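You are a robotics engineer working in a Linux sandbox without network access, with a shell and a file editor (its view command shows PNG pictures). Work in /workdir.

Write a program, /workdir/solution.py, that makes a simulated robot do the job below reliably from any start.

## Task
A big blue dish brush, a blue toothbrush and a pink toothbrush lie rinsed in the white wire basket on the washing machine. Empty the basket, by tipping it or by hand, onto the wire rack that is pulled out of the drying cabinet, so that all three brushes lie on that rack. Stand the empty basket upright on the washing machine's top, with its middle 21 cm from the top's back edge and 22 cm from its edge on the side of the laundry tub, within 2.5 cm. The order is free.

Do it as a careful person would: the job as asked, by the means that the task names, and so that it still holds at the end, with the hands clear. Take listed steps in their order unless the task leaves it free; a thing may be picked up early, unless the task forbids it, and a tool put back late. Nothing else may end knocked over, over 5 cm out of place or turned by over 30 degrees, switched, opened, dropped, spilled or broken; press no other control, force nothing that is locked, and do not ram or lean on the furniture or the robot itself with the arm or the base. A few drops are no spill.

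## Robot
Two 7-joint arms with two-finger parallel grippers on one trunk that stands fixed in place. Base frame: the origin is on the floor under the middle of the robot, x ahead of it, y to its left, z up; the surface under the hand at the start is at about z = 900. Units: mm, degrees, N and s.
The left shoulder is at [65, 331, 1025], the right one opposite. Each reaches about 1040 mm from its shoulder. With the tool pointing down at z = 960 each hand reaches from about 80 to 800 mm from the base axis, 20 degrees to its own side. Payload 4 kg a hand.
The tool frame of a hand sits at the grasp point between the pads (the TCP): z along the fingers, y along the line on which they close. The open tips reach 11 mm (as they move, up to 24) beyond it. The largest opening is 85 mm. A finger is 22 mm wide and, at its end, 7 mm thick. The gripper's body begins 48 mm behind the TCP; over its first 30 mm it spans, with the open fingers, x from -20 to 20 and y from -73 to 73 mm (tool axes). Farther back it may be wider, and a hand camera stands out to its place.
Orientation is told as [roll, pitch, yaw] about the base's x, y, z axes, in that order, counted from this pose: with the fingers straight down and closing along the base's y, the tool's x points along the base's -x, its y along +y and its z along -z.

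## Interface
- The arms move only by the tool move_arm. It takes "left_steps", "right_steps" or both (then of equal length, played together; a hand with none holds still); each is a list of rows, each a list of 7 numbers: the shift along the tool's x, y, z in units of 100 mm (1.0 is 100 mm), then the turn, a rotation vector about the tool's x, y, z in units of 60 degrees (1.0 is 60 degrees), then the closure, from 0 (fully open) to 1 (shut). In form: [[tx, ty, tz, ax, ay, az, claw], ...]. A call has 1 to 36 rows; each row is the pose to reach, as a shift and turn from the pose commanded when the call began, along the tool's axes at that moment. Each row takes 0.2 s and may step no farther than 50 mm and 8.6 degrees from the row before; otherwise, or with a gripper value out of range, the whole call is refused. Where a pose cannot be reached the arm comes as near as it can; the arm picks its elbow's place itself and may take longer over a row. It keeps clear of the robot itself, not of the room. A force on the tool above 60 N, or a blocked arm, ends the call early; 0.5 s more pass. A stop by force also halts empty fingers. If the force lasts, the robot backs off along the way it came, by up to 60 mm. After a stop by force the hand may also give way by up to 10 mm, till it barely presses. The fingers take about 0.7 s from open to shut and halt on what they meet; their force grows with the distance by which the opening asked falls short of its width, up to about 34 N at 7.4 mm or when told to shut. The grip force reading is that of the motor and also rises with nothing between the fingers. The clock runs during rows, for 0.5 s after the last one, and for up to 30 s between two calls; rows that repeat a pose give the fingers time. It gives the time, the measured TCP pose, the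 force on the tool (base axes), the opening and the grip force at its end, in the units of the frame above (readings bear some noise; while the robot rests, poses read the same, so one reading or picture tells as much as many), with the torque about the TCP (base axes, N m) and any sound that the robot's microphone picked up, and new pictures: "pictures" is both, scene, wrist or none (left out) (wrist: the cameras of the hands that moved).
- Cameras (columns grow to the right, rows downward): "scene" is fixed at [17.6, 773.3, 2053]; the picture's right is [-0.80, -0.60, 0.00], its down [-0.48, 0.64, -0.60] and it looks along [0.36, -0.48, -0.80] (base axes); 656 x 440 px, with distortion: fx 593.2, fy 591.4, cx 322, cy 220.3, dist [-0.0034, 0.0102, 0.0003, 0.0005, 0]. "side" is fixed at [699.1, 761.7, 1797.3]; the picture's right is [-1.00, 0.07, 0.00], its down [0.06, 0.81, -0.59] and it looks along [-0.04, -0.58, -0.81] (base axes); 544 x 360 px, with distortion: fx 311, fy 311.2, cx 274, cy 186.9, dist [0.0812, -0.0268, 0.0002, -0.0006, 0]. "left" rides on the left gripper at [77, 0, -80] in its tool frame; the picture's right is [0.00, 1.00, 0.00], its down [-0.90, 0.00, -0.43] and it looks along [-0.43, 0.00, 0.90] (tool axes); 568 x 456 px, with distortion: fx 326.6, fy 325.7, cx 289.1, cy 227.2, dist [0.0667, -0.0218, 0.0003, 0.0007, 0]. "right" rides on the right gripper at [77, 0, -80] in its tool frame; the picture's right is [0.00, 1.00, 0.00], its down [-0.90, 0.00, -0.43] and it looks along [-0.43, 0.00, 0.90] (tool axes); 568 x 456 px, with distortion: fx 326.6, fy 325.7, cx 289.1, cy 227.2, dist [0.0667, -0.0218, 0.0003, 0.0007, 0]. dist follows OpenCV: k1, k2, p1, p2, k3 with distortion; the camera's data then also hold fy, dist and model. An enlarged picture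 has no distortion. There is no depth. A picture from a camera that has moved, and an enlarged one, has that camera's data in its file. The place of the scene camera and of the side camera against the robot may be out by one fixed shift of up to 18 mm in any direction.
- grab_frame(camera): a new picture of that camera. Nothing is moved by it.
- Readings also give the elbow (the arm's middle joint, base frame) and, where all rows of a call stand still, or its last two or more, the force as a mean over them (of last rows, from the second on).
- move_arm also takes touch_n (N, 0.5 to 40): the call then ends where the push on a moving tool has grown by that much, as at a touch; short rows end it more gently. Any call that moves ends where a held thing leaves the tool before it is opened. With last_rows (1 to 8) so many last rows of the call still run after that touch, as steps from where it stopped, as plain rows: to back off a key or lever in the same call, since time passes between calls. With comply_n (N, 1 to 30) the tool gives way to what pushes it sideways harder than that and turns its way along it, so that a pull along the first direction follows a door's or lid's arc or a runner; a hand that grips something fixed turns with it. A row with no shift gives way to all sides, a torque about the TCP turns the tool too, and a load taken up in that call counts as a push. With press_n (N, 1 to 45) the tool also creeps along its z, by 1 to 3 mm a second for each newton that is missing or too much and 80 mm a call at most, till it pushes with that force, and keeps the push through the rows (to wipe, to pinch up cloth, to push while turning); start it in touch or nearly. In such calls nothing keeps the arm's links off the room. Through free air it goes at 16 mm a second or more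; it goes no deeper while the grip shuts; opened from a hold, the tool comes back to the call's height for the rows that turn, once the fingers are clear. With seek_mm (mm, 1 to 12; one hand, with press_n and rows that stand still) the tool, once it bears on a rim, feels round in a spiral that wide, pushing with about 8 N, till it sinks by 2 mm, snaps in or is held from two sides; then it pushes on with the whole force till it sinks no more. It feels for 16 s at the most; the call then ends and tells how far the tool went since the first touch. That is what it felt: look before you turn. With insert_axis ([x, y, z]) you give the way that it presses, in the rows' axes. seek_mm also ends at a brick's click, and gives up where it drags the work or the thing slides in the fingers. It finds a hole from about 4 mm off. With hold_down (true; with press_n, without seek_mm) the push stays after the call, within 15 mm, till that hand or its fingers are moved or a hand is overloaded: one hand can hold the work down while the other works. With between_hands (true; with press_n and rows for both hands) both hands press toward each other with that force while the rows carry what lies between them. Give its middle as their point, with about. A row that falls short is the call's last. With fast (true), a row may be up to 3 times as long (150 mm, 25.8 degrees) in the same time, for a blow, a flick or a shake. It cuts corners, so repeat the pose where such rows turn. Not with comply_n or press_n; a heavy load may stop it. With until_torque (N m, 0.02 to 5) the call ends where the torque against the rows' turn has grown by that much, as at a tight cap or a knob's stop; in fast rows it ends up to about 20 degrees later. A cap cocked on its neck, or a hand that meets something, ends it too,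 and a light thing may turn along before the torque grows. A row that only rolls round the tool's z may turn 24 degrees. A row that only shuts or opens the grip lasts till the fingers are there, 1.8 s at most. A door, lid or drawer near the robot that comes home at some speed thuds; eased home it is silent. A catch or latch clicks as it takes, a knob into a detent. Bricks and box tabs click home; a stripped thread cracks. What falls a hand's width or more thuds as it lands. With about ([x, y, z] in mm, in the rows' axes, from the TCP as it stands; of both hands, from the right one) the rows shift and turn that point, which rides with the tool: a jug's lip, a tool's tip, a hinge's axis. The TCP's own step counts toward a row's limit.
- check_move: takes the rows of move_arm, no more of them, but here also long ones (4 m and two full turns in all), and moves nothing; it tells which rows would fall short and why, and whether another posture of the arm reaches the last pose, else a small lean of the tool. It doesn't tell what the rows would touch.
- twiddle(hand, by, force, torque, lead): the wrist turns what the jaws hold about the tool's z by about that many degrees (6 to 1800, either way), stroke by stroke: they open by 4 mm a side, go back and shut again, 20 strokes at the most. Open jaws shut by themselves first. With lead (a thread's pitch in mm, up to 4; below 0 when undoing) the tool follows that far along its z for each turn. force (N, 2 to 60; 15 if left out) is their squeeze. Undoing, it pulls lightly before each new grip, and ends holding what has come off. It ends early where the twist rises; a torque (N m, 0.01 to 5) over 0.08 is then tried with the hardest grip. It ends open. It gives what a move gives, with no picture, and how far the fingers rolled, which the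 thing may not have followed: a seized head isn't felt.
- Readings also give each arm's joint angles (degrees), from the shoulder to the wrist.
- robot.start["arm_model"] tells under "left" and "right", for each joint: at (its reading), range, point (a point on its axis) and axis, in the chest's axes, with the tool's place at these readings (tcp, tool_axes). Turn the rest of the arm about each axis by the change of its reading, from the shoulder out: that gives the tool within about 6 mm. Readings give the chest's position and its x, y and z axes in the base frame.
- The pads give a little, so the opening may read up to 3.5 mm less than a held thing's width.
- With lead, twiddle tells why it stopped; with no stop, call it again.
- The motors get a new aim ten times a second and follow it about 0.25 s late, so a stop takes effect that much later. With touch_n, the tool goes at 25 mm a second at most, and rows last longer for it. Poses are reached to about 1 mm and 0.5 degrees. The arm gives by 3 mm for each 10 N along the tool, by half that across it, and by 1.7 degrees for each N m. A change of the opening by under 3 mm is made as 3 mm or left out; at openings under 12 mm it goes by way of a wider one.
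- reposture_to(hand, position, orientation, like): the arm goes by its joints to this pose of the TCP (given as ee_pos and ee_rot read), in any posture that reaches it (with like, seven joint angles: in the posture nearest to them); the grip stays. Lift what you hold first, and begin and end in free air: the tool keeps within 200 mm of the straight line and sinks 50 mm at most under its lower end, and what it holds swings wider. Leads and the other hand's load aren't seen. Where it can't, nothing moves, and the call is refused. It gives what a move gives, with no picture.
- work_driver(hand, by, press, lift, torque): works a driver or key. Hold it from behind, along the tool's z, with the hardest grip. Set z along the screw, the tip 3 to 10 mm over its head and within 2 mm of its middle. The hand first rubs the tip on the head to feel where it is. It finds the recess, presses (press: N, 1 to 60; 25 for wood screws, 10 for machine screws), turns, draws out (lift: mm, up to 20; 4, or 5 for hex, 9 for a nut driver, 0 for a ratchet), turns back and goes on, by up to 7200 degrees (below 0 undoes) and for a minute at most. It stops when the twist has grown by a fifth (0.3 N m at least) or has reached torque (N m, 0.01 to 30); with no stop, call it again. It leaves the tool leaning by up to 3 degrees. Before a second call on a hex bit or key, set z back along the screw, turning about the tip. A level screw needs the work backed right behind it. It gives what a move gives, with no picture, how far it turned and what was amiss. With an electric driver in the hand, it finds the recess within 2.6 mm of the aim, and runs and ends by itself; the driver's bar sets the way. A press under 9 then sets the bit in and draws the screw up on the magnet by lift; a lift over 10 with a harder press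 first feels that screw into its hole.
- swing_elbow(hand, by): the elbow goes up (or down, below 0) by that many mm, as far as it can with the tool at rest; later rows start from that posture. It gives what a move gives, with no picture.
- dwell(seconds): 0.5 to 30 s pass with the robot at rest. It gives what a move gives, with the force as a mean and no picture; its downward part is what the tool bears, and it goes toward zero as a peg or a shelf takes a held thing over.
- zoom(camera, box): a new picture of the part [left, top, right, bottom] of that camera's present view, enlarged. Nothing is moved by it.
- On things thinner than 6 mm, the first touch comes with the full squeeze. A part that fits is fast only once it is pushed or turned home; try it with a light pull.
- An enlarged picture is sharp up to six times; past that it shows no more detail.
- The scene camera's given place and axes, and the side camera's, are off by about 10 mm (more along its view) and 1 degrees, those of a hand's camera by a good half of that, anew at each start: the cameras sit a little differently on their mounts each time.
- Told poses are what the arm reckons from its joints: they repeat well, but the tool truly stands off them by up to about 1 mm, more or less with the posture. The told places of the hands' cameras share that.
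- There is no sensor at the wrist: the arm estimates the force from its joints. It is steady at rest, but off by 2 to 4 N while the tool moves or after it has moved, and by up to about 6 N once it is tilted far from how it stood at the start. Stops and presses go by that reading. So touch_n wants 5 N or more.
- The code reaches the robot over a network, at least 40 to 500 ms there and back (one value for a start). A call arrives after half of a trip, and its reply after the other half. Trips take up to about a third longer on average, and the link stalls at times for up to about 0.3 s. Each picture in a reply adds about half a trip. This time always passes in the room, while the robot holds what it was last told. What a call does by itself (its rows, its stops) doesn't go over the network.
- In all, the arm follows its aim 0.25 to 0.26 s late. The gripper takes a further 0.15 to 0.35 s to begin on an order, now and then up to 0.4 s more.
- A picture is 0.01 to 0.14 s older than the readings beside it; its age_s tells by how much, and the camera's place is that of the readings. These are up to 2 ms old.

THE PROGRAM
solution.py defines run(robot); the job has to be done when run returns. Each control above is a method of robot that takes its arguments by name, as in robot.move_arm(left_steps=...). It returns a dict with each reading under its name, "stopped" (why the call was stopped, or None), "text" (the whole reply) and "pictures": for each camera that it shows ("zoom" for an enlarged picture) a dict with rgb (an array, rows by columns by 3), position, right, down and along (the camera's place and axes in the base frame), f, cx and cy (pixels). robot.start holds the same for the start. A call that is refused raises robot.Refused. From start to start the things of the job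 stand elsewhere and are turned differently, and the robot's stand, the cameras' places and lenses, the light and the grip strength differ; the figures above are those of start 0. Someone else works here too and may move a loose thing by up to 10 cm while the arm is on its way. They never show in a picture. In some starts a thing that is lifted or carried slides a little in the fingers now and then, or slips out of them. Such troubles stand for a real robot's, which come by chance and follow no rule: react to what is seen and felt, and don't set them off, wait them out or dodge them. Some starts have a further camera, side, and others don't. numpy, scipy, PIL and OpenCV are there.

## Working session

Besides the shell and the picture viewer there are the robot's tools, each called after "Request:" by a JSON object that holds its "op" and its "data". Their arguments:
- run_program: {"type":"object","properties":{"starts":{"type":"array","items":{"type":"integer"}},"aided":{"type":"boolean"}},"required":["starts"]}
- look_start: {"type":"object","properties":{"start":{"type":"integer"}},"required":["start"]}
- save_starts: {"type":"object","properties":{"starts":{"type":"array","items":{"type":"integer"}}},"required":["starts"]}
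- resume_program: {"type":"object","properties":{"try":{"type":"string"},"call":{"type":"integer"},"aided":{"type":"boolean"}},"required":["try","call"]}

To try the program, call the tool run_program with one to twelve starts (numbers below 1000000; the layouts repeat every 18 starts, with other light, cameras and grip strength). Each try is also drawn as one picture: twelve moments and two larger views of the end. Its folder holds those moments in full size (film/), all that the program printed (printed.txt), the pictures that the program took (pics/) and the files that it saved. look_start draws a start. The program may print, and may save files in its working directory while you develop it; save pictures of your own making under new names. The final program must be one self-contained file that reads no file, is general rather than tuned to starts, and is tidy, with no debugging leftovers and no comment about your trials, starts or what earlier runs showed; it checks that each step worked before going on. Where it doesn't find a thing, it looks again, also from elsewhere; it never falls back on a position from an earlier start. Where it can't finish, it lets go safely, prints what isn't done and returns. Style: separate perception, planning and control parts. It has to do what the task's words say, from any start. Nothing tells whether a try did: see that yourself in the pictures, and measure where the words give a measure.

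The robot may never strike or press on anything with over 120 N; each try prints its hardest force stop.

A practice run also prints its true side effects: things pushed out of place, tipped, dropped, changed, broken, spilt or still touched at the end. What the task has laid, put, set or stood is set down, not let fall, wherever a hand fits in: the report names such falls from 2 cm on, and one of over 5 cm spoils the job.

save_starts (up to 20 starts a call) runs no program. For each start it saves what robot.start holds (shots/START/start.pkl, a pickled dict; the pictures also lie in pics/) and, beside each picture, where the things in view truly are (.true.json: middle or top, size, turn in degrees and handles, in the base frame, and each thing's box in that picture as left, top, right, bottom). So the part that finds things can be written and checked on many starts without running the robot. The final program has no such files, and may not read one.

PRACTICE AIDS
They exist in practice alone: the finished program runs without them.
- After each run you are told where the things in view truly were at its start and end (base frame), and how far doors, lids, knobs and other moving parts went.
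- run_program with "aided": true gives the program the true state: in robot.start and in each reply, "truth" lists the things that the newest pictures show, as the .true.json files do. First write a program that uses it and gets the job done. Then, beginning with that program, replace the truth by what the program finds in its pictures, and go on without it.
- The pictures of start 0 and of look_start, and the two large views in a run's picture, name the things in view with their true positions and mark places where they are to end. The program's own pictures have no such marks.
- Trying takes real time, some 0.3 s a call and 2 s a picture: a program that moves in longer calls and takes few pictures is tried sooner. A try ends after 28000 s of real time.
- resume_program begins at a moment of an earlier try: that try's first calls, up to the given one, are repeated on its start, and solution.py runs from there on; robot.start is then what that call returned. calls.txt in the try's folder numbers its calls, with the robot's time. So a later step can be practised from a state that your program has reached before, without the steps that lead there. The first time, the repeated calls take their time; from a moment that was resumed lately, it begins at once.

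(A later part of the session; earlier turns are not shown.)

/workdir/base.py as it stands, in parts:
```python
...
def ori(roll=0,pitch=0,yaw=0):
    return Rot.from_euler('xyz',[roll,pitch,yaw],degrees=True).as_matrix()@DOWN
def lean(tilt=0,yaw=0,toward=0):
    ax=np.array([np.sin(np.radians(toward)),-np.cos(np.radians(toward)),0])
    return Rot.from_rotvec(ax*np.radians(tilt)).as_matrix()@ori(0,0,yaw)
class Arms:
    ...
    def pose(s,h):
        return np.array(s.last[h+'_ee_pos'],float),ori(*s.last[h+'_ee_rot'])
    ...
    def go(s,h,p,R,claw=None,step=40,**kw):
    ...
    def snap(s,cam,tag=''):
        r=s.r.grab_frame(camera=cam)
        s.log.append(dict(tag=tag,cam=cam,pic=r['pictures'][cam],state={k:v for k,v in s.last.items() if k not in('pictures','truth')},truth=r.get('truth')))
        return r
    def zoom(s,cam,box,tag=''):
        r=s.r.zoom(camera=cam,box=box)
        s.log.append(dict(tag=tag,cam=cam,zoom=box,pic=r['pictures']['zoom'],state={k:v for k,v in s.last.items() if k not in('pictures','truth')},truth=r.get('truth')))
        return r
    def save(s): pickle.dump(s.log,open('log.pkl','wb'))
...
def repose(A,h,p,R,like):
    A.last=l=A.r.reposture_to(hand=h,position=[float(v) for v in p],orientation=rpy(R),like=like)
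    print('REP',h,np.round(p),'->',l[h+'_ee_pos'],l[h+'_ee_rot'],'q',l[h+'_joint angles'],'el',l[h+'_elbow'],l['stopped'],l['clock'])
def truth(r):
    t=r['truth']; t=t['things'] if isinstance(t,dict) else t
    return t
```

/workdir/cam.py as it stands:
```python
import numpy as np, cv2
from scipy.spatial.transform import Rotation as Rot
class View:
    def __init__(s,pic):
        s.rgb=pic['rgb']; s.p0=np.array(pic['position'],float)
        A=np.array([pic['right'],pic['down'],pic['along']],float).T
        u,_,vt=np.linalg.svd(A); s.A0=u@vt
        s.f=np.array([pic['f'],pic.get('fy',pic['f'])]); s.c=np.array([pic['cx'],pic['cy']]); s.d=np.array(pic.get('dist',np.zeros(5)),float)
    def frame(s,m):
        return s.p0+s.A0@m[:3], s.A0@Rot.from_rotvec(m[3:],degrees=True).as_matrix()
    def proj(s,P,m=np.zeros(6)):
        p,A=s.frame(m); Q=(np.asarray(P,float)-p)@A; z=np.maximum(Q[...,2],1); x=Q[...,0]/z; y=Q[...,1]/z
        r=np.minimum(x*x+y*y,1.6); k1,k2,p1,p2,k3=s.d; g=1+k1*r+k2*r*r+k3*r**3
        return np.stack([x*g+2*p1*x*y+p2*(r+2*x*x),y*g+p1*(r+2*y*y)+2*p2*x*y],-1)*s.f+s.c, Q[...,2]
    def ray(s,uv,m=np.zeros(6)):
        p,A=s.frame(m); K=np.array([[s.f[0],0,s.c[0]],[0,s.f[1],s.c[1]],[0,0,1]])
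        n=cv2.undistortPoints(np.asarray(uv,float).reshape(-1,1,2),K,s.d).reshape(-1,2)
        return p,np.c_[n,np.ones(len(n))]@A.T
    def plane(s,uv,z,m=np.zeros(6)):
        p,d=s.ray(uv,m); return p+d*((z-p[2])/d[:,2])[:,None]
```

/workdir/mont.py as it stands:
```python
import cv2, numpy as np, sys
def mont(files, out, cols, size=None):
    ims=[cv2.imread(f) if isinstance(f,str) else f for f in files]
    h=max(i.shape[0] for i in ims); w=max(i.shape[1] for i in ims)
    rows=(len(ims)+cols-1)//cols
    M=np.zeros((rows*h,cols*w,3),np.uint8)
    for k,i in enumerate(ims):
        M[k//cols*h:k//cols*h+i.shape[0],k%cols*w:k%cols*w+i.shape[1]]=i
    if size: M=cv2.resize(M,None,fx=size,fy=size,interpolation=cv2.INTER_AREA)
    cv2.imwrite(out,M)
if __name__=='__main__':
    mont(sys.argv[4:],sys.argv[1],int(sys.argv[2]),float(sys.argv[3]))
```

View /workdir/v/a.png

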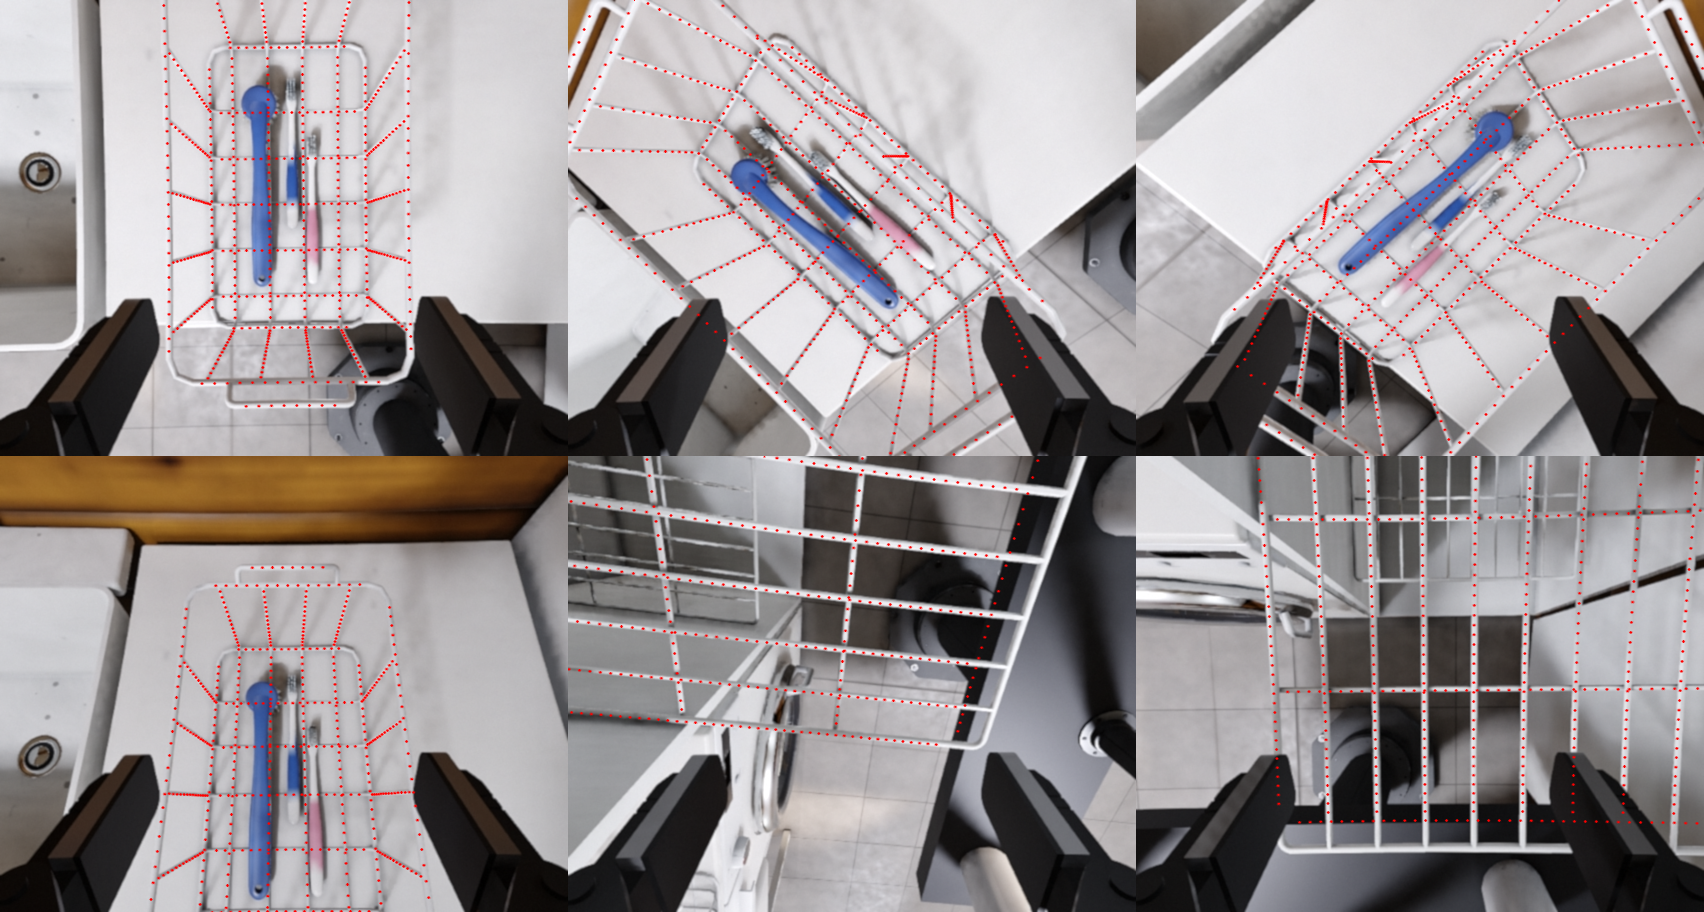

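```bash
cd /workdir && cat > ex3.py <<'E'
def tip(w): return np.sqrt(57**2-(w/2-5)**2)-57+24
def show(r,names=('brush','basket')):
    for t in truth(r):
        if any(n in t['name'] for n in names): print('   T',t['name'],t['centre'],t['yaw'],t['tilt'],t['foot_top_z'])
def run(robot):
    A=Arms(robot)
    T={t['name']:t for t in truth(robot.start)}
    b=np.array(T['freezer basket']['centre']); b[2]=0; rk=np.array(T['middle drying rack']['centre'])
    repose(A,'right',[230,-330,1330],lean(30,0),[0,-30,0,80,0,100,170])
    repose(A,'left',[560,b[1],1180],lean(25,180),[0,10,0,80,0,70,0])
    sp=robot.start['pictures']['scene']
    p=np.array([600,300,1150.]); v=p-sp['position']; v/=np.linalg.norm(v)
    z=np.cross(v,[0,0,1.]); z/=np.linalg.norm(z); z*=np.sign(z[0]); y=v if np.cross(v,z)[2]>0 else -v; R=np.c_[np.cross(y,z),y,z]
    q=(p-100*z-sp['position'])@np.array([sp['right'],sp['down'],sp['along']]).T; u=q[:2]/q[2]*sp['f']+[sp['cx'],sp['cy']]
    box=[int(u[0]-110),int(u[1]-75),int(u[0]+110),int(u[1]+75)]
    A.go('left',p,R,claw=0.65); A.zoom('scene',box,'sil')
    A.go('left',p,R@Rot.from_rotvec([0,0,np.pi/2]).as_matrix()); A.zoom('scene',box,'sil')
    A.go('left',[600,b[1],1150],lean(25,180))
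    for k,(gx,gy,op,zt,ln,rx) in enumerate([(-10,35,42,866,10,-190),(-72,-30,30,857.5,5,-120),(15,-5,30,857.5,10,-50)]):
        c=1-op/85; R=lean(ln,180)
        g=b+[gx+tip(op)*0,gy,0]; ax=R[:,2]
        def tcp(zt,g=g): return g+[0,0,zt+11*np.sin(np.radians(ln))]-ax*24
        A.go('left',g+[-20,0,1080],lean(20,180),claw=c); A.snap('left','pre')
        A.go('left',tcp(930),R); A.snap('left','near')
        A.go('left',tcp(868),R,step=5,touch_n=6)
        A.go('left',tcp(848),R,step=1.2,touch_n=6)
        A.go('left',tcp(zt),R,step=5); A.snap('left','down')
        A.go('left',tcp(zt),R,claw=1); print('grip',A.last['left_gripper_force']); A.snap('left','shut')
        A.go('left',tcp(930),R,step=20)
        A.go('left',g+[-20,0,1090],lean(20,180),step=25); show(A.snap('left','lifted'))
        A.go('left',[rk[0]-70,rk[1]+420,1090],lean(ln,135,-45))
        R2=lean(ln,90,-90); d=np.array([rk[0]+rx,rk[1]+100,0])
        def tcp2(zt): return d+[0,0,zt+11*np.sin(np.radians(ln))]-R2[:,2]*24
        A.go('left',tcp2(990),R2); show(A.snap('left','over'))
        A.go('left',tcp2(zt+44+10),R2,step=20)
        A.go('left',tcp2(zt+44-6),R2,step=1.2,touch_n=6)
        A.go('left',A.pose('left')[0]+[0,0,1],R2,claw=c)
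        A.go('left',tcp2(1020),R2,step=25); show(A.snap('left','put'))
        A.go('left',[rk[0]-70,rk[1]+420,1100],lean(ln,135,-45))
    A.go('left',[600,b[1],1150],lean(25,180),claw=0.5)
    # long side grasp
    R=lean(30,180); g=b+[-20,100,992]
    A.go('left',g-R[:,2]*70,R); A.snap('left','bpre')
    A.go('left',g,R,step=5,touch_n=6)
    A.go('left',g,R,claw=1); show(A.snap('left','bshut'))
    A.go('left',g+[0,0,15],R,step=5); show(A.snap('side'))
    A.go('left',g+[0,0,40],R,step=5); show(A.snap('side'))
    A.last=robot.dwell(seconds=1); print(A.last['text'])
    A.go('left',[860,480,1032],R,step=15); show(A.snap('side'))
    A.go('left',[860,480,990],R,step=3,touch_n=6); show(A.snap('side'))
    A.go('left',A.pose('left')[0],R,claw=.5)
    A.go('left',A.pose('left')[0]-R[:,2]*80,R);show(A.snap('side'))
    A.save()
E
cat base.py ex3.py > solution.py
```

```text
(no output)
```

Request:
{"op": "run_program", "data": {"starts": [0], "aided": true}}

```text
start 0: the program ran to its end; ended at 164 s after 93 calls; force stops 0; side effects: none; picture: runs/005_start0/film.png
truly, at the start (base frame, mm): dish brush middle [727.0, 396.0, 876.0], turned 0.0 degrees; top of the middle drying rack top [470.0, -285.0, 900.0], turned -90.0 degrees; toothbrush middle [697.0, 331.0, 864.0], turned 0.0 degrees; toothbrush middle [767.0, 356.0, 864.0], turned 0.0 degrees; freezer basket middle [727.0, 361.0, 935.0], turned -90.0 degrees; washing machine top top [825.0, 300.0, 850.0], turned -90.0 degrees; middle drying rack middle [470.0, -285.0, 896.0], slid to 360.0 (shut 0.0, open 360.0); washing machine start button middle [544.0, 45.0, 760.0], slid to -0.0 (shut 0.0, open 2.0); washing machine program dial middle [536.0, 305.0, 776.0], turned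 to 0.0 degrees (shut 0.0, open 315.0); washing machine power button middle [544.0, 150.0, 760.0], slid to -0.0 (shut 0.0, open 2.0)
truly, at the end (base frame, mm): dish brush middle [281.0, -187.0, 920.0], turned -90.0 degrees; top of the middle drying rack top [470.0, -285.0, 900.0], turned -90.0 degrees; toothbrush middle [351.0, -223.0, 908.0], turned -90.0 degrees; toothbrush middle [904.0, 371.0, 864.0], turned -2.0 degrees; freezer basket middle [879.0, 379.0, 935.0], turned -90.0 degrees; washing machine top top [825.0, 300.0, 850.0], turned -90.0 degrees; washing machine soap drawer middle [627.0, 485.0, 770.0], slid to 0.0 (shut 0.0, open 200.0); folded hand towel middle [1020.0, 535.0, 1407.0], turned -90.0 degrees; laundry tablet middle [957.0, 259.0, 1389.0], turned -78.0 degrees; washing machine program dial middle [536.0, 305.0, 776.0], turned to 0.0 degrees (shut 0.0, open 315.0)
truly, parts that move: middle drying rack slides from 0 (shut) to 360 (open) mm: 360 at the start, 360 to 360 on the way, 360 at the end; washing machine start button slides from 0 (shut) to 2 (open) mm: -0 at the start, -0 to -0 on the way, -0 at the end; washing machine program dial turns from 0 (shut) to 315 (open) degrees: 0 at the start, 0 to 0 on the way, 0 at the end; washing machine power button slides from 0 (shut) to 2 (open) mm: -0 at the start, -0 to -0 on the way, -0 at the end; washing machine soap drawer slides from 0 (shut) to 200 (open) mm: 0 at the start, 0 to 0 on the way, 0 at the end; drying cabinet door turns from 0 (shut) to 86 (open) degrees: 86 at the start, 86 to 86 on the way, 86 at the end
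7.0, 920.0] -90.0 0 [900.0, 939.0]
   T toothbrush [351.0, -223.0, 908.0] -90.0 0 [900.0, 917.0]
   T toothbrush [749.0, 354.0, 902.0] -2.0 12 [892.0, 912.0]
   T freezer basket [725.0, 360.0, 973.0] -90.0 1 [886.0, 1059.0]
clock: 153.9
left_ee_pos: [706.3, 460.9, 1031.5]
left_ee_rot: [0.1, 30.0, 179.8]
left_ft_force: [-0.4, 0.1, -4.6]
left_mean force: [-0.42, 0.08, -4.67]
left_torque: [0.52, 0.04, 0.13]
left_width: 4.0
left_gripper_force: 30.9
left_joint angles: [-14.7, 29.6, 0.7, 77.2, -11.5, 44.7, 21.7]
left_elbow: [260.0, 388.0, 1391.1]
right_ee_pos: [230.2, -329.7, 1329.9]
right_ee_rot: [-0.1, -29.9, 0.0]
right_ft_force: [1.6, -0.9, -0.3]
right_mean force: [1.63, -0.86, -0.29]
right_torque: [0.03, 0.12, -0.06]
right_width: 85.1
right_gripper_force: 0.1
right_joint angles: [8.0, -30.9, 0.5, 78.4, 4.2, 102.8, 174.5]
right_elbow: [-152.9, -365.2, 1385.9]
chest position: [0.1, 0.1, 1024.9]
chest axes: [[1.0, 0.0, -0.0001], [0.0, 1.0, -0.0001], [0.0001, 0.0001, 1.0]]
left [ 860  480 1032] -> [861.0, 480.4, 1031.1] [0.0, 30.1, -179.5] w 4.0 F [0.1, -1.0, -5.4] T [0.57, 0.06, 0.07] q [-12.3, 56.4, 3.8, 25.8, -10.4, 68.6, 14.4] el [402.1, 410.1, 1257.0] None
   T dish brush [281.0, -187.0, 920.0] -90.0 0 [900.0, 939.0]
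   T toothbrush [351.0, -223.0, 908.0] -90.0 0 [900.0, 917.0]
   T toothbrush [905.0, 374.0, 901.0] -2.0 12 [891.0, 911.0]
   T freezer basket [880.0, 380.0, 972.0] -89.0 1 [885.0, 1058.0]
left [860 480 990] -> [859.2, 480.8, 992.5] [0.6, 30.2, -179.6] w 4.0 F [1.0, 0.7, -3.2] T [0.26, 0.03, 0.0] q [-12.7, 55.5, 2.7, 35.1, -10.9, 60.4, 16.4] el [396.9, 412.0, 1263.0] None
   T dish brush [281.0, -187.0, 920.0] -90.0 0 [900.0, 939.0]
   T toothbrush [351.0, -223.0, 908.0] -90.0 0 [900.0, 917.0]
   T toothbrush [903.0, 372.0, 864.0] -2.0 11 [855.0, 874.0]
   T freezer basket [878.0, 380.0, 935.0] -90.0 0 [850.0, 1020.0]
left [859. 481. 992.] -> [858.3, 480.7, 989.6] [-0.5, 29.8, 179.4] w 42.8 F [0.5, -0.4, 0.3] T [-0.03, 0.0, 0.21] q [-12.3, 55.6, 3.1, 35.2, -10.3, 60.4, 16.7] el [398.0, 408.9, 1262.0] None
left [ 818.  481. 1059.] -> [818.9, 480.9, 1059.7] [-0.3, 29.9, -179.9] w 42.8 F [0.1, 1.4, 0.9] T [-0.18, 0.0, -0.04] q [-13.0, 47.1, 3.0, 39.8, -10.0, 64.2, 16.4] el [359.1, 405.0, 1311.1] None
   T dish brush [281.0, -187.0, 920.0] -90.0 0 [900.0, 939.0]
   T toothbrush [351.0, -223.0, 908.0] -90.0 0 [900.0, 917.0]
   T toothbrush [904.0, 371.0, 864.0] -2.0 11 [855.0, 874.0]
   T freezer basket [879.0, 379.0, 935.0] -90.0 0 [850.0, 1020.0]
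```

```bash
cd /workdir && sed -e 's/ q \[[^]]*\] el \[[^]]*\]//' runs/005_start0/printed.txt | grep -v "^right\|^left_\|^chest" | grep -v "T freezer basket \[727\|T dish brush \[281" | cut -c1-230 | head -84; python3 - <<'E'
import pickle, cv2
from mont import mont
L=pickle.load(open('runs/005_start0/log.pkl','rb'))
for i,l in enumerate(L): print(i,l['tag'],end='; ')
ims=[l['pic']['rgb'][:,:,::-1] for l in L]
mont([ims[i] for i in (3,5,7,10,12,15,17,18,19)],'v/a.png',3)
from cam import View
import numpy as np
from base import ori
out=[]
for i in (0,1):
    V=View(L[i]['pic']); im=cv2.resize(ims[i],None,fx=1.5,fy=1.5); st=L[i]['state']; p=np.array(st['left_ee_pos']); R=ori(*st['left_ee_rot'])
    for a in range(-100,101,20):
        for z in range(-320,41,20):
            q=V.proj(p+R@([a,0,z] if i==0 else [0,a,z]))[0]*1.5
            cv2.circle(im,tuple(q.astype(int)),3 if a==0 or z%100==0 else 1,(0,0,255) if (a,z)!=(0,0) else (0,255,0),-1)
    out.append(im)
mont(out,'v/b.png',2)
E
```

```text
REP right [ 230 -330 1330] -> [229.5, -330.1, 1329.5] [-0.1, -29.9, 0.0] None 3.2
REP left [ 560.  361. 1180.] -> [559.7, 360.8, 1179.9] [0.0, 25.2, 179.9] None 11.8
left [ 600.  300. 1150.] -> [600.2, 299.9, 1149.7] [-89.9, 39.8, 141.2] w 30.1 F [-0.6, 2.6, -1.4] T [0.13, -0.25, -0.48] None
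left [ 600.  300. 1150.] -> [600.0, 300.5, 1150.7] [-90.2, -50.4, 140.8] w 30.1 F [-1.0, 3.0, -1.8] T [0.2, -0.22, -0.61] None
left [ 600.  361. 1150.] -> [600.1, 360.8, 1149.2] [-0.2, 24.8, 179.8] w 30.1 F [0.0, -1.5, 0.1] T [0.18, -0.07, 0.12] None
left [ 697.  396. 1080.] -> [696.9, 395.8, 1080.7] [0.4, 19.8, -179.6] w 41.9 F [-0.3, -1.6, 1.7] T [0.09, -0.09, 0.15] None
left [713. 396. 956.] -> [713.7, 396.9, 955.1] [-0.2, 10.2, 179.8] w 41.9 F [-0.1, -1.9, 1.9] T [0.17, 0.07, 0.15] None
left [713. 396. 894.] -> [713.3, 396.4, 941.6] [-0.3, 10.1, 179.8] w 41.9 F [-0.5, -0.6, 0.4] T [-0.03, -0.06, 0.23] stopped in row 5 (left hand): the force on the tool changed by as much as was asked; the commanded pose now lies 
left [713. 396. 874.] -> [712.9, 396.7, 880.9] [0.2, 10.3, -180.0] w 41.9 F [-1.1, -1.3, 0.5] T [0.03, -0.16, 0.24] stopped in row 21 (left hand): the force on the tool changed by as much as was asked; the commanded pose now lies 
left [713. 396. 892.] -> [712.7, 396.0, 891.1] [-0.3, 10.0, 179.9] w 41.9 F [-1.0, -1.9, 1.2] T [0.24, -0.14, 0.12] None
left [713. 396. 892.] -> [713.0, 395.6, 891.8] [0.4, 9.9, -179.9] w 21.6 F [-0.7, 0.0, 0.4] T [-0.06, -0.07, 0.09] None
grip 33.8
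left [713. 396. 956.] -> [712.4, 395.2, 955.3] [-0.3, 9.7, 179.9] w 21.6 F [0.0, 0.1, -1.1] T [-0.12, 0.05, 0.13] None
left [ 697.  396. 1090.] -> [696.2, 397.6, 1089.3] [-0.2, 20.2, 179.9] w 21.6 F [-0.5, -0.1, -1.0] T [-0.15, -0.14, 0.04] None
   T dish brush [713.0, 398.0, 1076.0] 1.0 10 [1034.0, 1117.0]
   T toothbrush [696.0, 334.0, 864.0] 0.0 0 [856.0, 873.0]
   T toothbrush [766.0, 357.0, 864.0] 0.0 11 [855.0, 874.0]
   T freezer basket [726.0, 365.0, 935.0] -90.0 0 [850.0, 1020.0]
left [ 400.  135. 1090.] -> [400.3, 134.7, 1090.6] [0.1, 10.4, 135.0] w 21.2 F [0.3, -3.3, 0.3] T [0.27, -0.06, 0.19] None
left [ 280. -181. 1016.] -> [280.1, -181.4, 1014.4] [-0.3, 10.0, 89.8] w 20.9 F [-0.7, -0.8, 0.0] T [0.04, -0.24, 0.1] None
   T toothbrush [696.0, 334.0, 864.0] 0.0 0 [856.0, 873.0]
   T toothbrush [766.0, 357.0, 864.0] 0.0 11 [855.0, 874.0]
   T freezer basket [726.0, 365.0, 935.0] -90.0 0 [850.0, 1020.0]
left [ 280. -181.  946.] -> [279.9, -180.2, 946.3] [0.1, 10.4, 90.0] w 20.3 F [0.6, -1.6, 2.5] T [-0.1, 0.03, 0.04] None
left [ 280. -181.  930.] -> [280.2, -179.9, 938.5] [0.4, 9.9, 90.3] w 20.3 F [-0.9, -1.3, 2.5] T [0.1, -0.19, 0.26] stopped in row 10 (left hand): the force on the tool changed by as much as was asked; the commanded pose now lies 
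left [ 280. -180.  940.] -> [279.5, -180.7, 939.5] [0.0, 9.6, 90.2] w 41.9 F [0.7, -0.7, 1.1] T [0.0, -0.02, 0.22] None
left [ 280. -181. 1046.] -> [279.8, -180.7, 1045.2] [-0.3, 9.9, 89.6] w 41.9 F [0.5, -1.5, -0.4] T [0.07, 0.04, 0.21] None
   T toothbrush [696.0, 334.0, 864.0] 0.0 0 [856.0, 873.0]
   T toothbrush [766.0, 357.0, 864.0] 0.0 11 [855.0, 874.0]
   T freezer basket [726.0, 365.0, 935.0] -90.0 0 [850.0, 1020.0]
left [ 400.  135. 1100.] -> [399.6, 134.2, 1098.8] [0.3, 10.1, 135.2] w 41.9 F [0.6, -1.2, -0.3] T [0.01, -0.02, 0.08] None
left [ 635.  331. 1080.] -> [635.6, 331.4, 1080.3] [0.0, 19.9, -180.0] w 30.1 F [-0.7, -1.3, -0.1] T [0.07, -0.22, 0.2] None
left [653. 331. 955.] -> [652.8, 330.7, 955.4] [0.0, 5.2, 179.9] w 30.1 F [-1.8, -1.2, 1.0] T [0.11, -0.28, 0.0] None
left [653. 331. 893.] -> [653.0, 331.1, 940.5] [0.0, 5.1, 179.9] w 30.1 F [-0.5, -0.1, 0.3] T [0.0, -0.13, -0.05] stopped in row 5 (left hand): the force on the tool changed by as much as was asked; the commanded pose now lies on 
left [653. 331. 873.] -> [652.8, 331.0, 879.7] [0.0, 5.0, 179.9] w 30.1 F [-0.8, -0.7, -0.3] T [-0.01, -0.03, 0.22] stopped in row 21 (left hand): the force on the tool changed by as much as was asked; the commanded pose now lies 
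left [653. 331. 882.] -> [652.6, 330.9, 881.9] [0.0, 5.1, 179.9] w 30.1 F [0.4, -2.1, -0.5] T [0.21, 0.08, 0.29] None
left [653. 331. 882.] -> [652.5, 330.9, 882.0] [0.0, 5.1, -179.6] w 15.1 F [-0.4, 0.4, 0.0] T [-0.17, -0.09, 0.23] None
grip 34.1
left [653. 331. 955.] -> [654.0, 331.8, 954.8] [-0.1, 4.4, 179.9] w 15.1 F [-0.5, -0.3, -1.6] T [-0.02, -0.21, 0.15] None
left [ 635.  331. 1090.] -> [634.8, 330.5, 1089.2] [0.1, 19.9, 179.9] w 15.1 F [-0.7, -0.8, -0.3] T [0.16, -0.24, 0.32] None
   T toothbrush [681.0, 331.0, 1084.0] 0.0 13 [1054.0, 1114.0]
   T toothbrush [766.0, 356.0, 864.0] 0.0 11 [855.0, 874.0]
   T freezer basket [726.0, 363.0, 935.0] -90.0 0 [850.0, 1020.0]
left [ 400.  135. 1090.] -> [399.4, 134.8, 1090.0] [-0.4, 5.2, 135.2] w 15.1 F [-0.4, 0.0, 0.3] T [-0.06, -0.18, 0.16] None
left [ 350. -183. 1015.] -> [349.7, -182.9, 1015.6] [-0.1, 4.9, 90.0] w 14.8 F [-0.6, -2.1, 1.3] T [0.24, -0.14, 0.21] None
   T toothbrush [350.0, -223.0, 997.0] -90.0 7 [980.0, 1014.0]
   T toothbrush [766.0, 356.0, 864.0] 0.0 11 [855.0, 874.0]
   T freezer basket [726.0, 363.0, 935.0] -90.0 0 [850.0, 1020.0]
left [ 350. -183.  936.] -> [349.5, -183.8, 934.9] [0.3, 5.2, 89.9] w 14.8 F [-1.4, -1.2, 0.5] T [0.17, -0.15, 0.17] None
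left [ 350. -183.  920.] -> [349.9, -183.2, 924.3] [0.1, 5.3, 89.9] w 14.8 F [0.4, -2.2, 1.6] T [0.2, 0.06, 0.25] stopped in row 13 (left hand): the force on the tool changed by as much as was asked; the commanded pose now lies on
left [ 350. -183.  925.] -> [349.9, -183.0, 925.3] [-0.3, 5.0, 89.9] w 30.1 F [-1.0, 0.7, 0.8] T [-0.12, -0.1, 0.24] None
left [ 350. -183. 1045.] -> [349.7, -183.7, 1045.5] [0.0, 4.7, 89.9] w 30.1 F [-0.5, -0.8, 1.0] T [0.08, -0.03, -0.03] None
   T toothbrush [351.0, -223.0, 908.0] -90.0 0 [900.0, 917.0]
   T toothbrush [766.0, 356.0, 864.0] 0.0 11 [855.0, 874.0]
   T freezer basket [726.0, 363.0, 935.0] -90.0 0 [850.0, 1020.0]
left [ 400.  135. 1100.] -> [398.5, 135.6, 1099.2] [0.1, 5.1, 135.3] w 30.1 F [-0.8, -0.8, -0.1] T [-0.12, -0.15, 0.09] None
left [ 722.  356. 1080.] -> [722.8, 355.9, 1080.2] [-0.1, 19.7, 179.9] w 30.1 F [0.7, -2.3, -1.0] T [0.34, 0.0, 0.24] None
left [738. 356. 956.] -> [737.7, 356.1, 955.7] [0.0, 10.3, 179.9] w 30.1 F [-0.3, -1.0, -0.1] T [0.03, -0.09, 0.12] None
left [738. 356. 894.] -> [738.1, 356.0, 893.2] [-0.1, 9.6, 179.9] w 30.1 F [-0.5, 0.5, 0.1] T [-0.09, -0.15, 0.16] None
left [738. 356. 874.] -> [737.8, 355.9, 880.2] [0.0, 9.9, -179.7] w 30.1 F [-1.2, -1.4, 2.7] T [0.19, -0.11, 0.19] stopped in row 16 (left hand): the force on the tool changed by as much as was asked; the commanded pose now lies o
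left [738. 356. 883.] -> [737.6, 355.7, 883.2] [-0.3, 10.3, 179.7] w 30.1 F [-0.4, -0.9, -0.6] T [0.1, -0.1, 0.09] None
left [738. 356. 883.] -> [737.9, 356.6, 882.9] [0.3, 10.1, -179.7] w 15.1 F [-1.5, -1.8, 0.0] T [0.24, -0.32, 0.07] None
grip 34.2
left [738. 356. 956.] -> [737.7, 356.1, 955.5] [-0.2, 9.9, 179.6] w 15.1 F [0.1, -1.6, -1.2] T [0.21, -0.14, 0.08] None
left [ 722.  356. 1090.] -> [727.1, 356.5, 1044.9] [-0.1, 16.7, -179.9] w 0.0 F [-0.1, -0.2, 0.3] T [0.0, -0.09, 0.2] stopped in row 5 (left hand): the held thing left the tool; the commanded pose is now the measured one
   T toothbrush [351.0, -223.0, 908.0] -90.0 0 [900.0, 917.0]
   T toothbrush [751.0, 355.0, 864.0] -2.0 11 [855.0, 874.0]
   T freezer basket [726.0, 363.0, 935.0] -90.0 0 [850.0, 1020.0]
left [ 400.  135. 1090.] -> [400.5, 135.4, 1089.1] [0.0, 9.8, 135.1] w 0.0 F [-0.9, -2.1, 0.9] T [0.19, -0.21, 0.18] None
left [ 420. -181. 1016.] -> [419.8, -180.8, 1017.7] [0.1, 10.1, 89.8] w 0.0 F [-1.2, -1.3, 0.9] T [0.03, -0.33, 0.18] None
   T toothbrush [351.0, -223.0, 908.0] -90.0 0 [900.0, 917.0]
   T toothbrush [751.0, 355.0, 864.0] -2.0 11 [855.0, 874.0]
   T freezer basket [726.0, 363.0, 935.0] -90.0 0 [850.0, 1020.0]
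left [ 420. -181.  937.] -> [419.7, -180.8, 936.7] [-0.5, 10.1, 90.2] w 0.0 F [-1.0, -0.2, 0.4] T [-0.19, -0.16, 0.26] None
left [ 420. -181.  921.] -> [419.6, -181.5, 924.7] [0.1, 9.8, 89.9] w 0.0 F [0.3, -1.5, 0.8] T [0.1, 0.02, 0.3] stopped in row 14 (left hand): the force on the tool changed by as much as was asked; the commanded pose now lies on t
left [ 420. -182.  926.] -> [419.1, -181.1, 925.8] [-0.2, 10.2, 89.8] w 30.1 F [0.7, -1.8, 1.2] T [0.14, 0.01, 0.24] None
left [ 420. -181. 1046.] -> [420.7, -180.9, 1045.1] [0.0, 10.0, 89.9] w 30.1 F [-1.4, -0.1, 0.4] T [-0.09, -0.2, 0.23] None
   T toothbrush [351.0, -223.0, 908.0] -90.0 0 [900.0, 917.0]
   T toothbrush [751.0, 355.0, 864.0] -2.0 11 [855.0, 874.0]
   T freezer basket [726.0, 363.0, 935.0] -90.0 0 [850.0, 1020.0]
left [ 400.  135. 1100.] -> [399.3, 135.3, 1101.0] [0.4, 10.1, 135.4] w 30.1 F [1.0, -3.7, 1.9] T [0.43, 0.13, 0.29] None
left [ 600.  361. 1150.] -> [601.8, 360.2, 1150.3] [-0.4, 24.8, 179.8] w 42.8 F [-0.6, 1.3, -0.7] T [-0.2, -0.22, -0.01] None
left [ 672.  461. 1053.] -> [671.5, 460.3, 1052.6] [-0.1, 30.0, 179.7] w 42.8 F [-2.6, 0.3, 0.3] T [-0.15, -0.49, 0.0] None
left [707. 461. 992.] -> [707.2, 460.7, 992.5] [-0.1, 30.0, -179.8] w 42.8 F [-0.5, -2.2, 1.1] T [0.17, 0.04, 0.22] None
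0 sil; 1 sil; 2 pre; 3 near; 4 down; 5 shut; 6 lifted; 7 over; 8 put; 9 pre; 10 near; 11 down; 12 shut; 13 lifted; 14 over; 15 put; 16 pre; 17 near; 18 down; 19 shut; 20 lifted; 21 over; 22 put; 23 bpre; 24 bshut; 25 ; 26 ; 27 ; 28 ; 29 ; 
```

View /workdir/v/a.png

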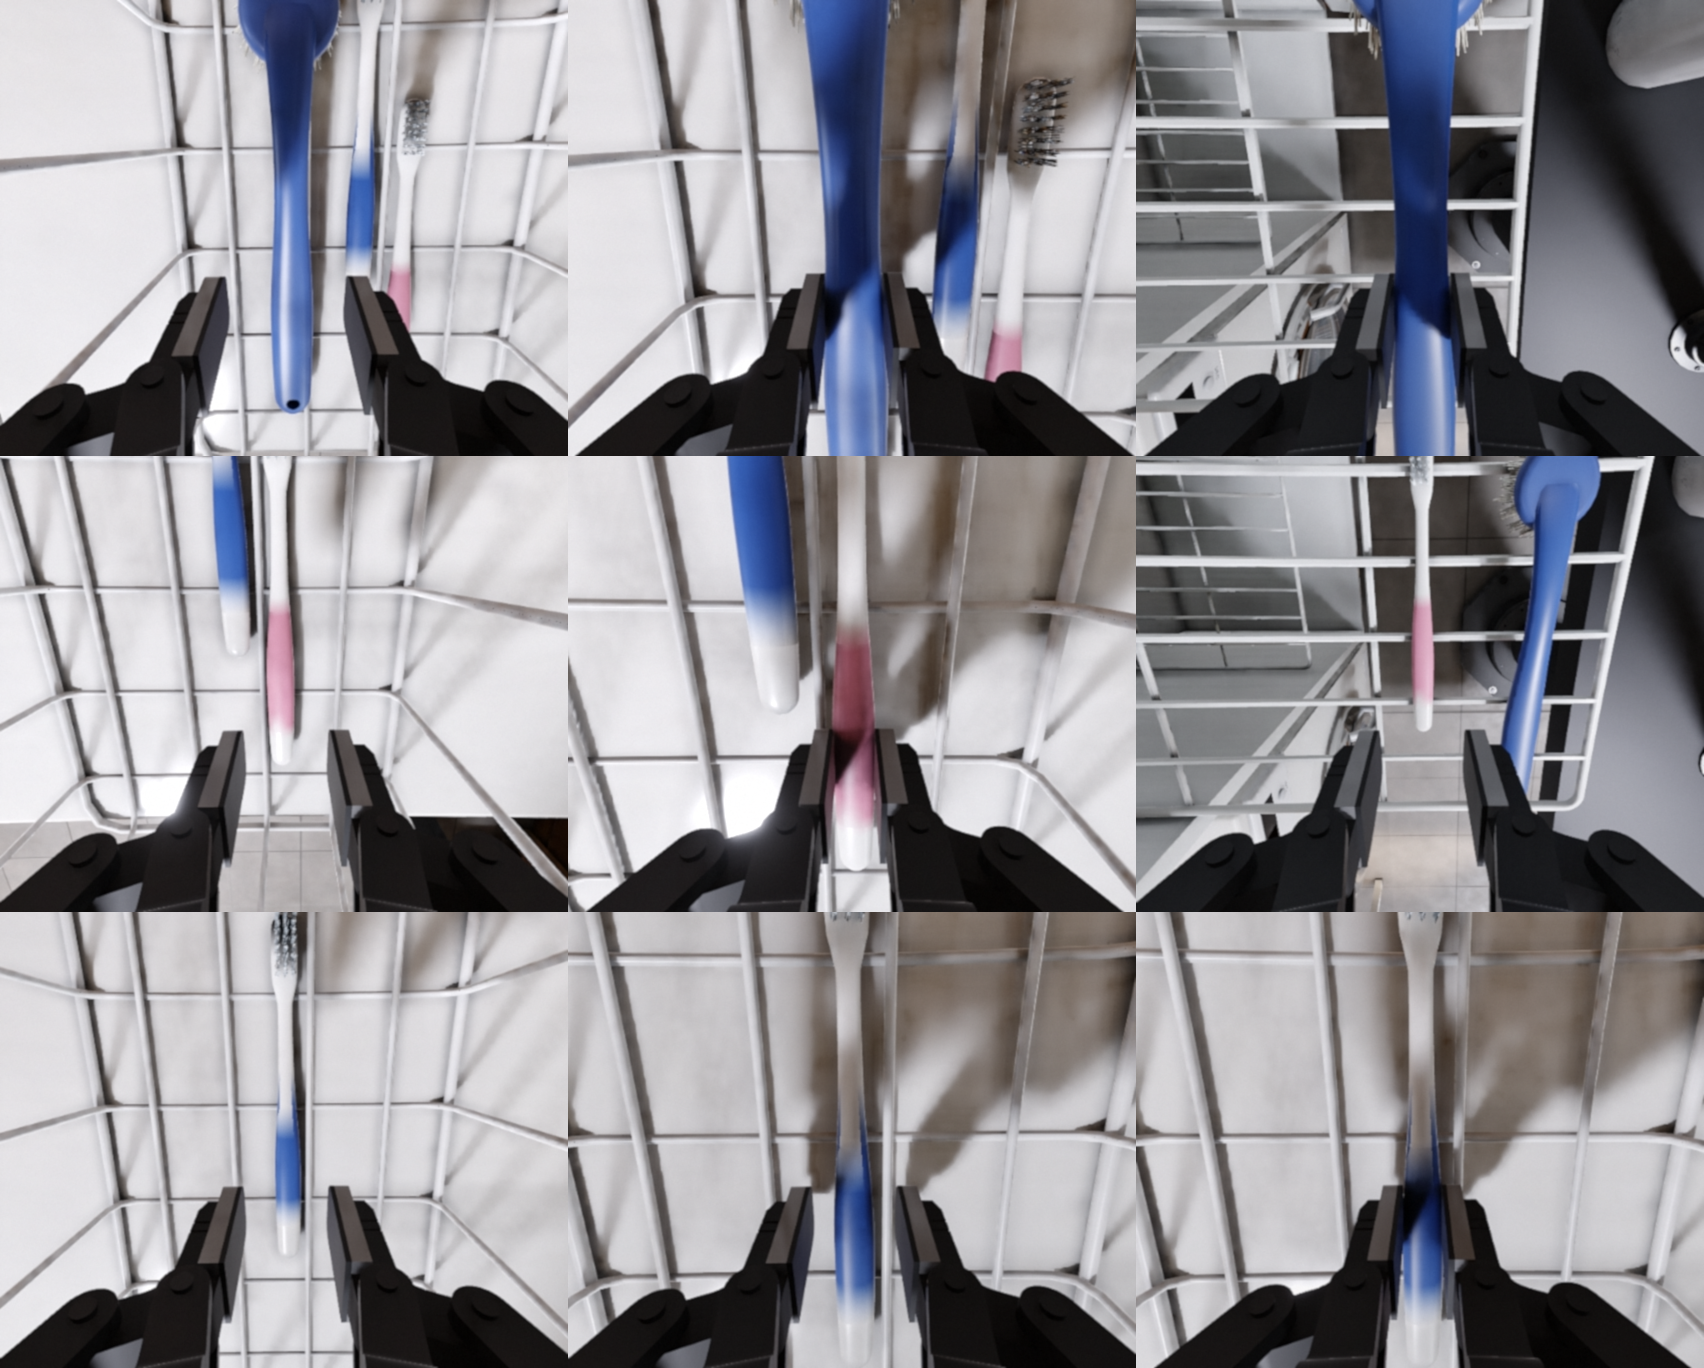

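View /workdir/v/b.png

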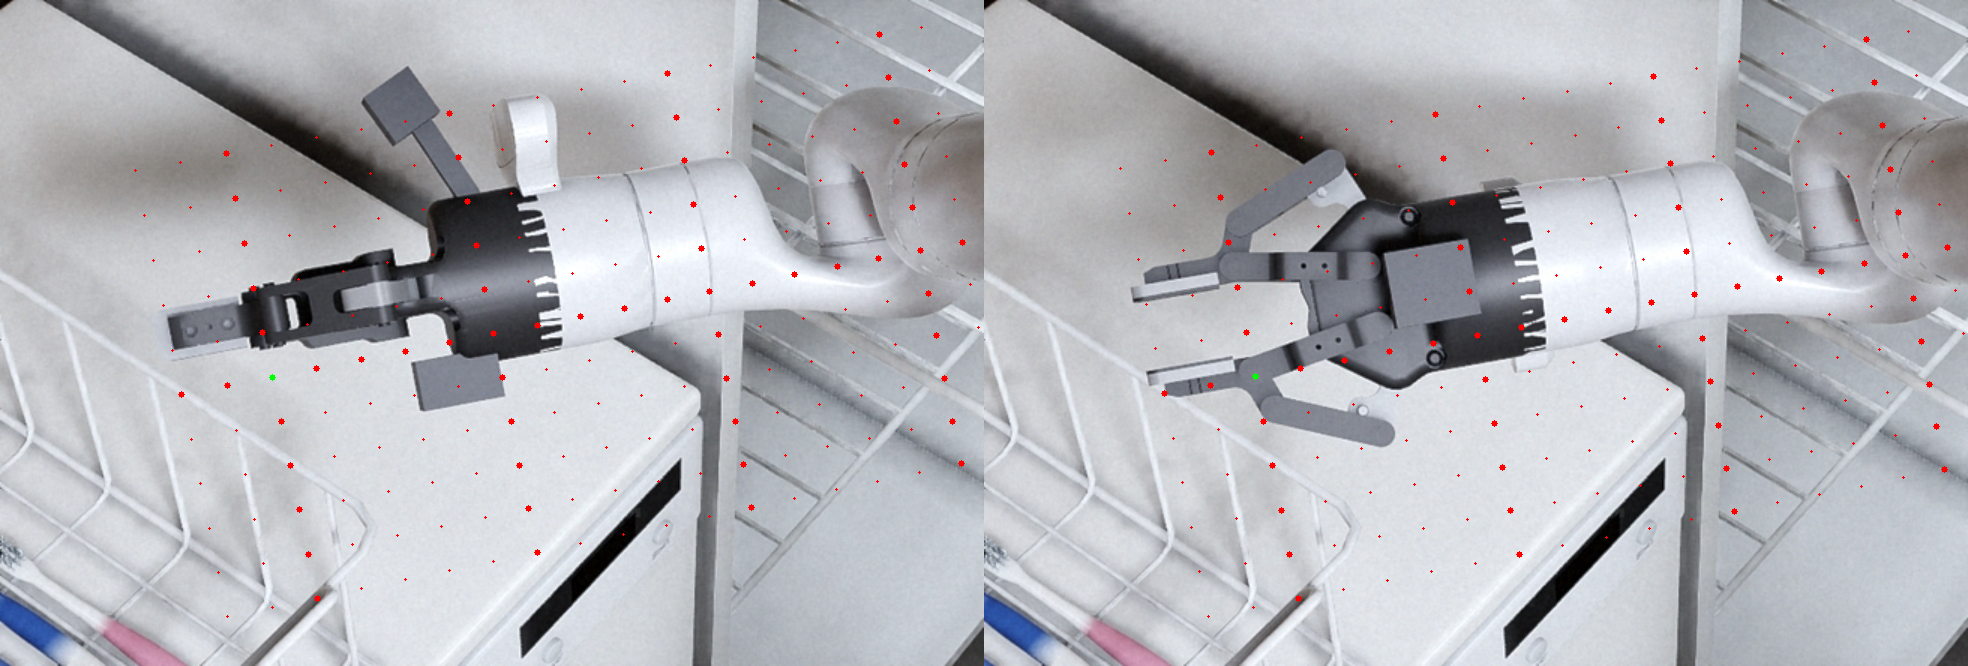

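```bash
cd /workdir
python3 - <<'E'
import pickle, numpy as np, cv2
from cam import *
from mont import mont
L=pickle.load(open('runs/004_start0/log.pkl','rb')); m=np.load('fit.npy')[:6]
def rect(V,z,x0,x1,y0,y1,st=1.5):
    X,Y=np.meshgrid(np.arange(x1,x0,-st),np.arange(y1,y0,-st),indexing='ij')
    uv,d=V.proj(np.stack([X,Y,np.full_like(X,z)],-1),m)
    im=cv2.remap(V.rgb[:,:,::-1],uv[...,0].astype('f4'),uv[...,1].astype('f4'),cv2.INTER_LINEAR)
    return im
np.set_printoptions(precision=1,suppress=True)
V=View(L[12]['pic'])
print('back corners',V.plane([[141,89.5],[511,85],[325,87]],850,m))
V=View(L[0]['pic']); print('front corner',V.plane([[106,263],[103,20],[500,259]],850,m))
V=View(L[3]['pic']); print('b1',V.plane([[101,10],[104,290],[540,321]],850,m))
V=View(L[11]['pic']); 
ims=[rect(View(L[i]['pic']),850,450,1200,-100,720) for i in (12,3,11)]
V=View(L[14]['pic']); ims.append(rect(View(L[18]['pic']),0,400,700,-700,100)); ims.append(rect(View(L[15]['pic']),0,400,700,-700,100))
mont(ims,'v/a.png',3)
E
```

```text
back corners [[1095.   599.2  850. ]
 [1094.4    3.1  850. ]
 [1099.4  299.5  850. ]]
front corner [[547.6 596.8 850. ]
 [856.1 592.2 850. ]
 [547.9  90.7 850. ]]
b1 [[954.6 596.  850. ]
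 [597.6 599.3 850. ]
 [553.7  44.3 850. ]]
```

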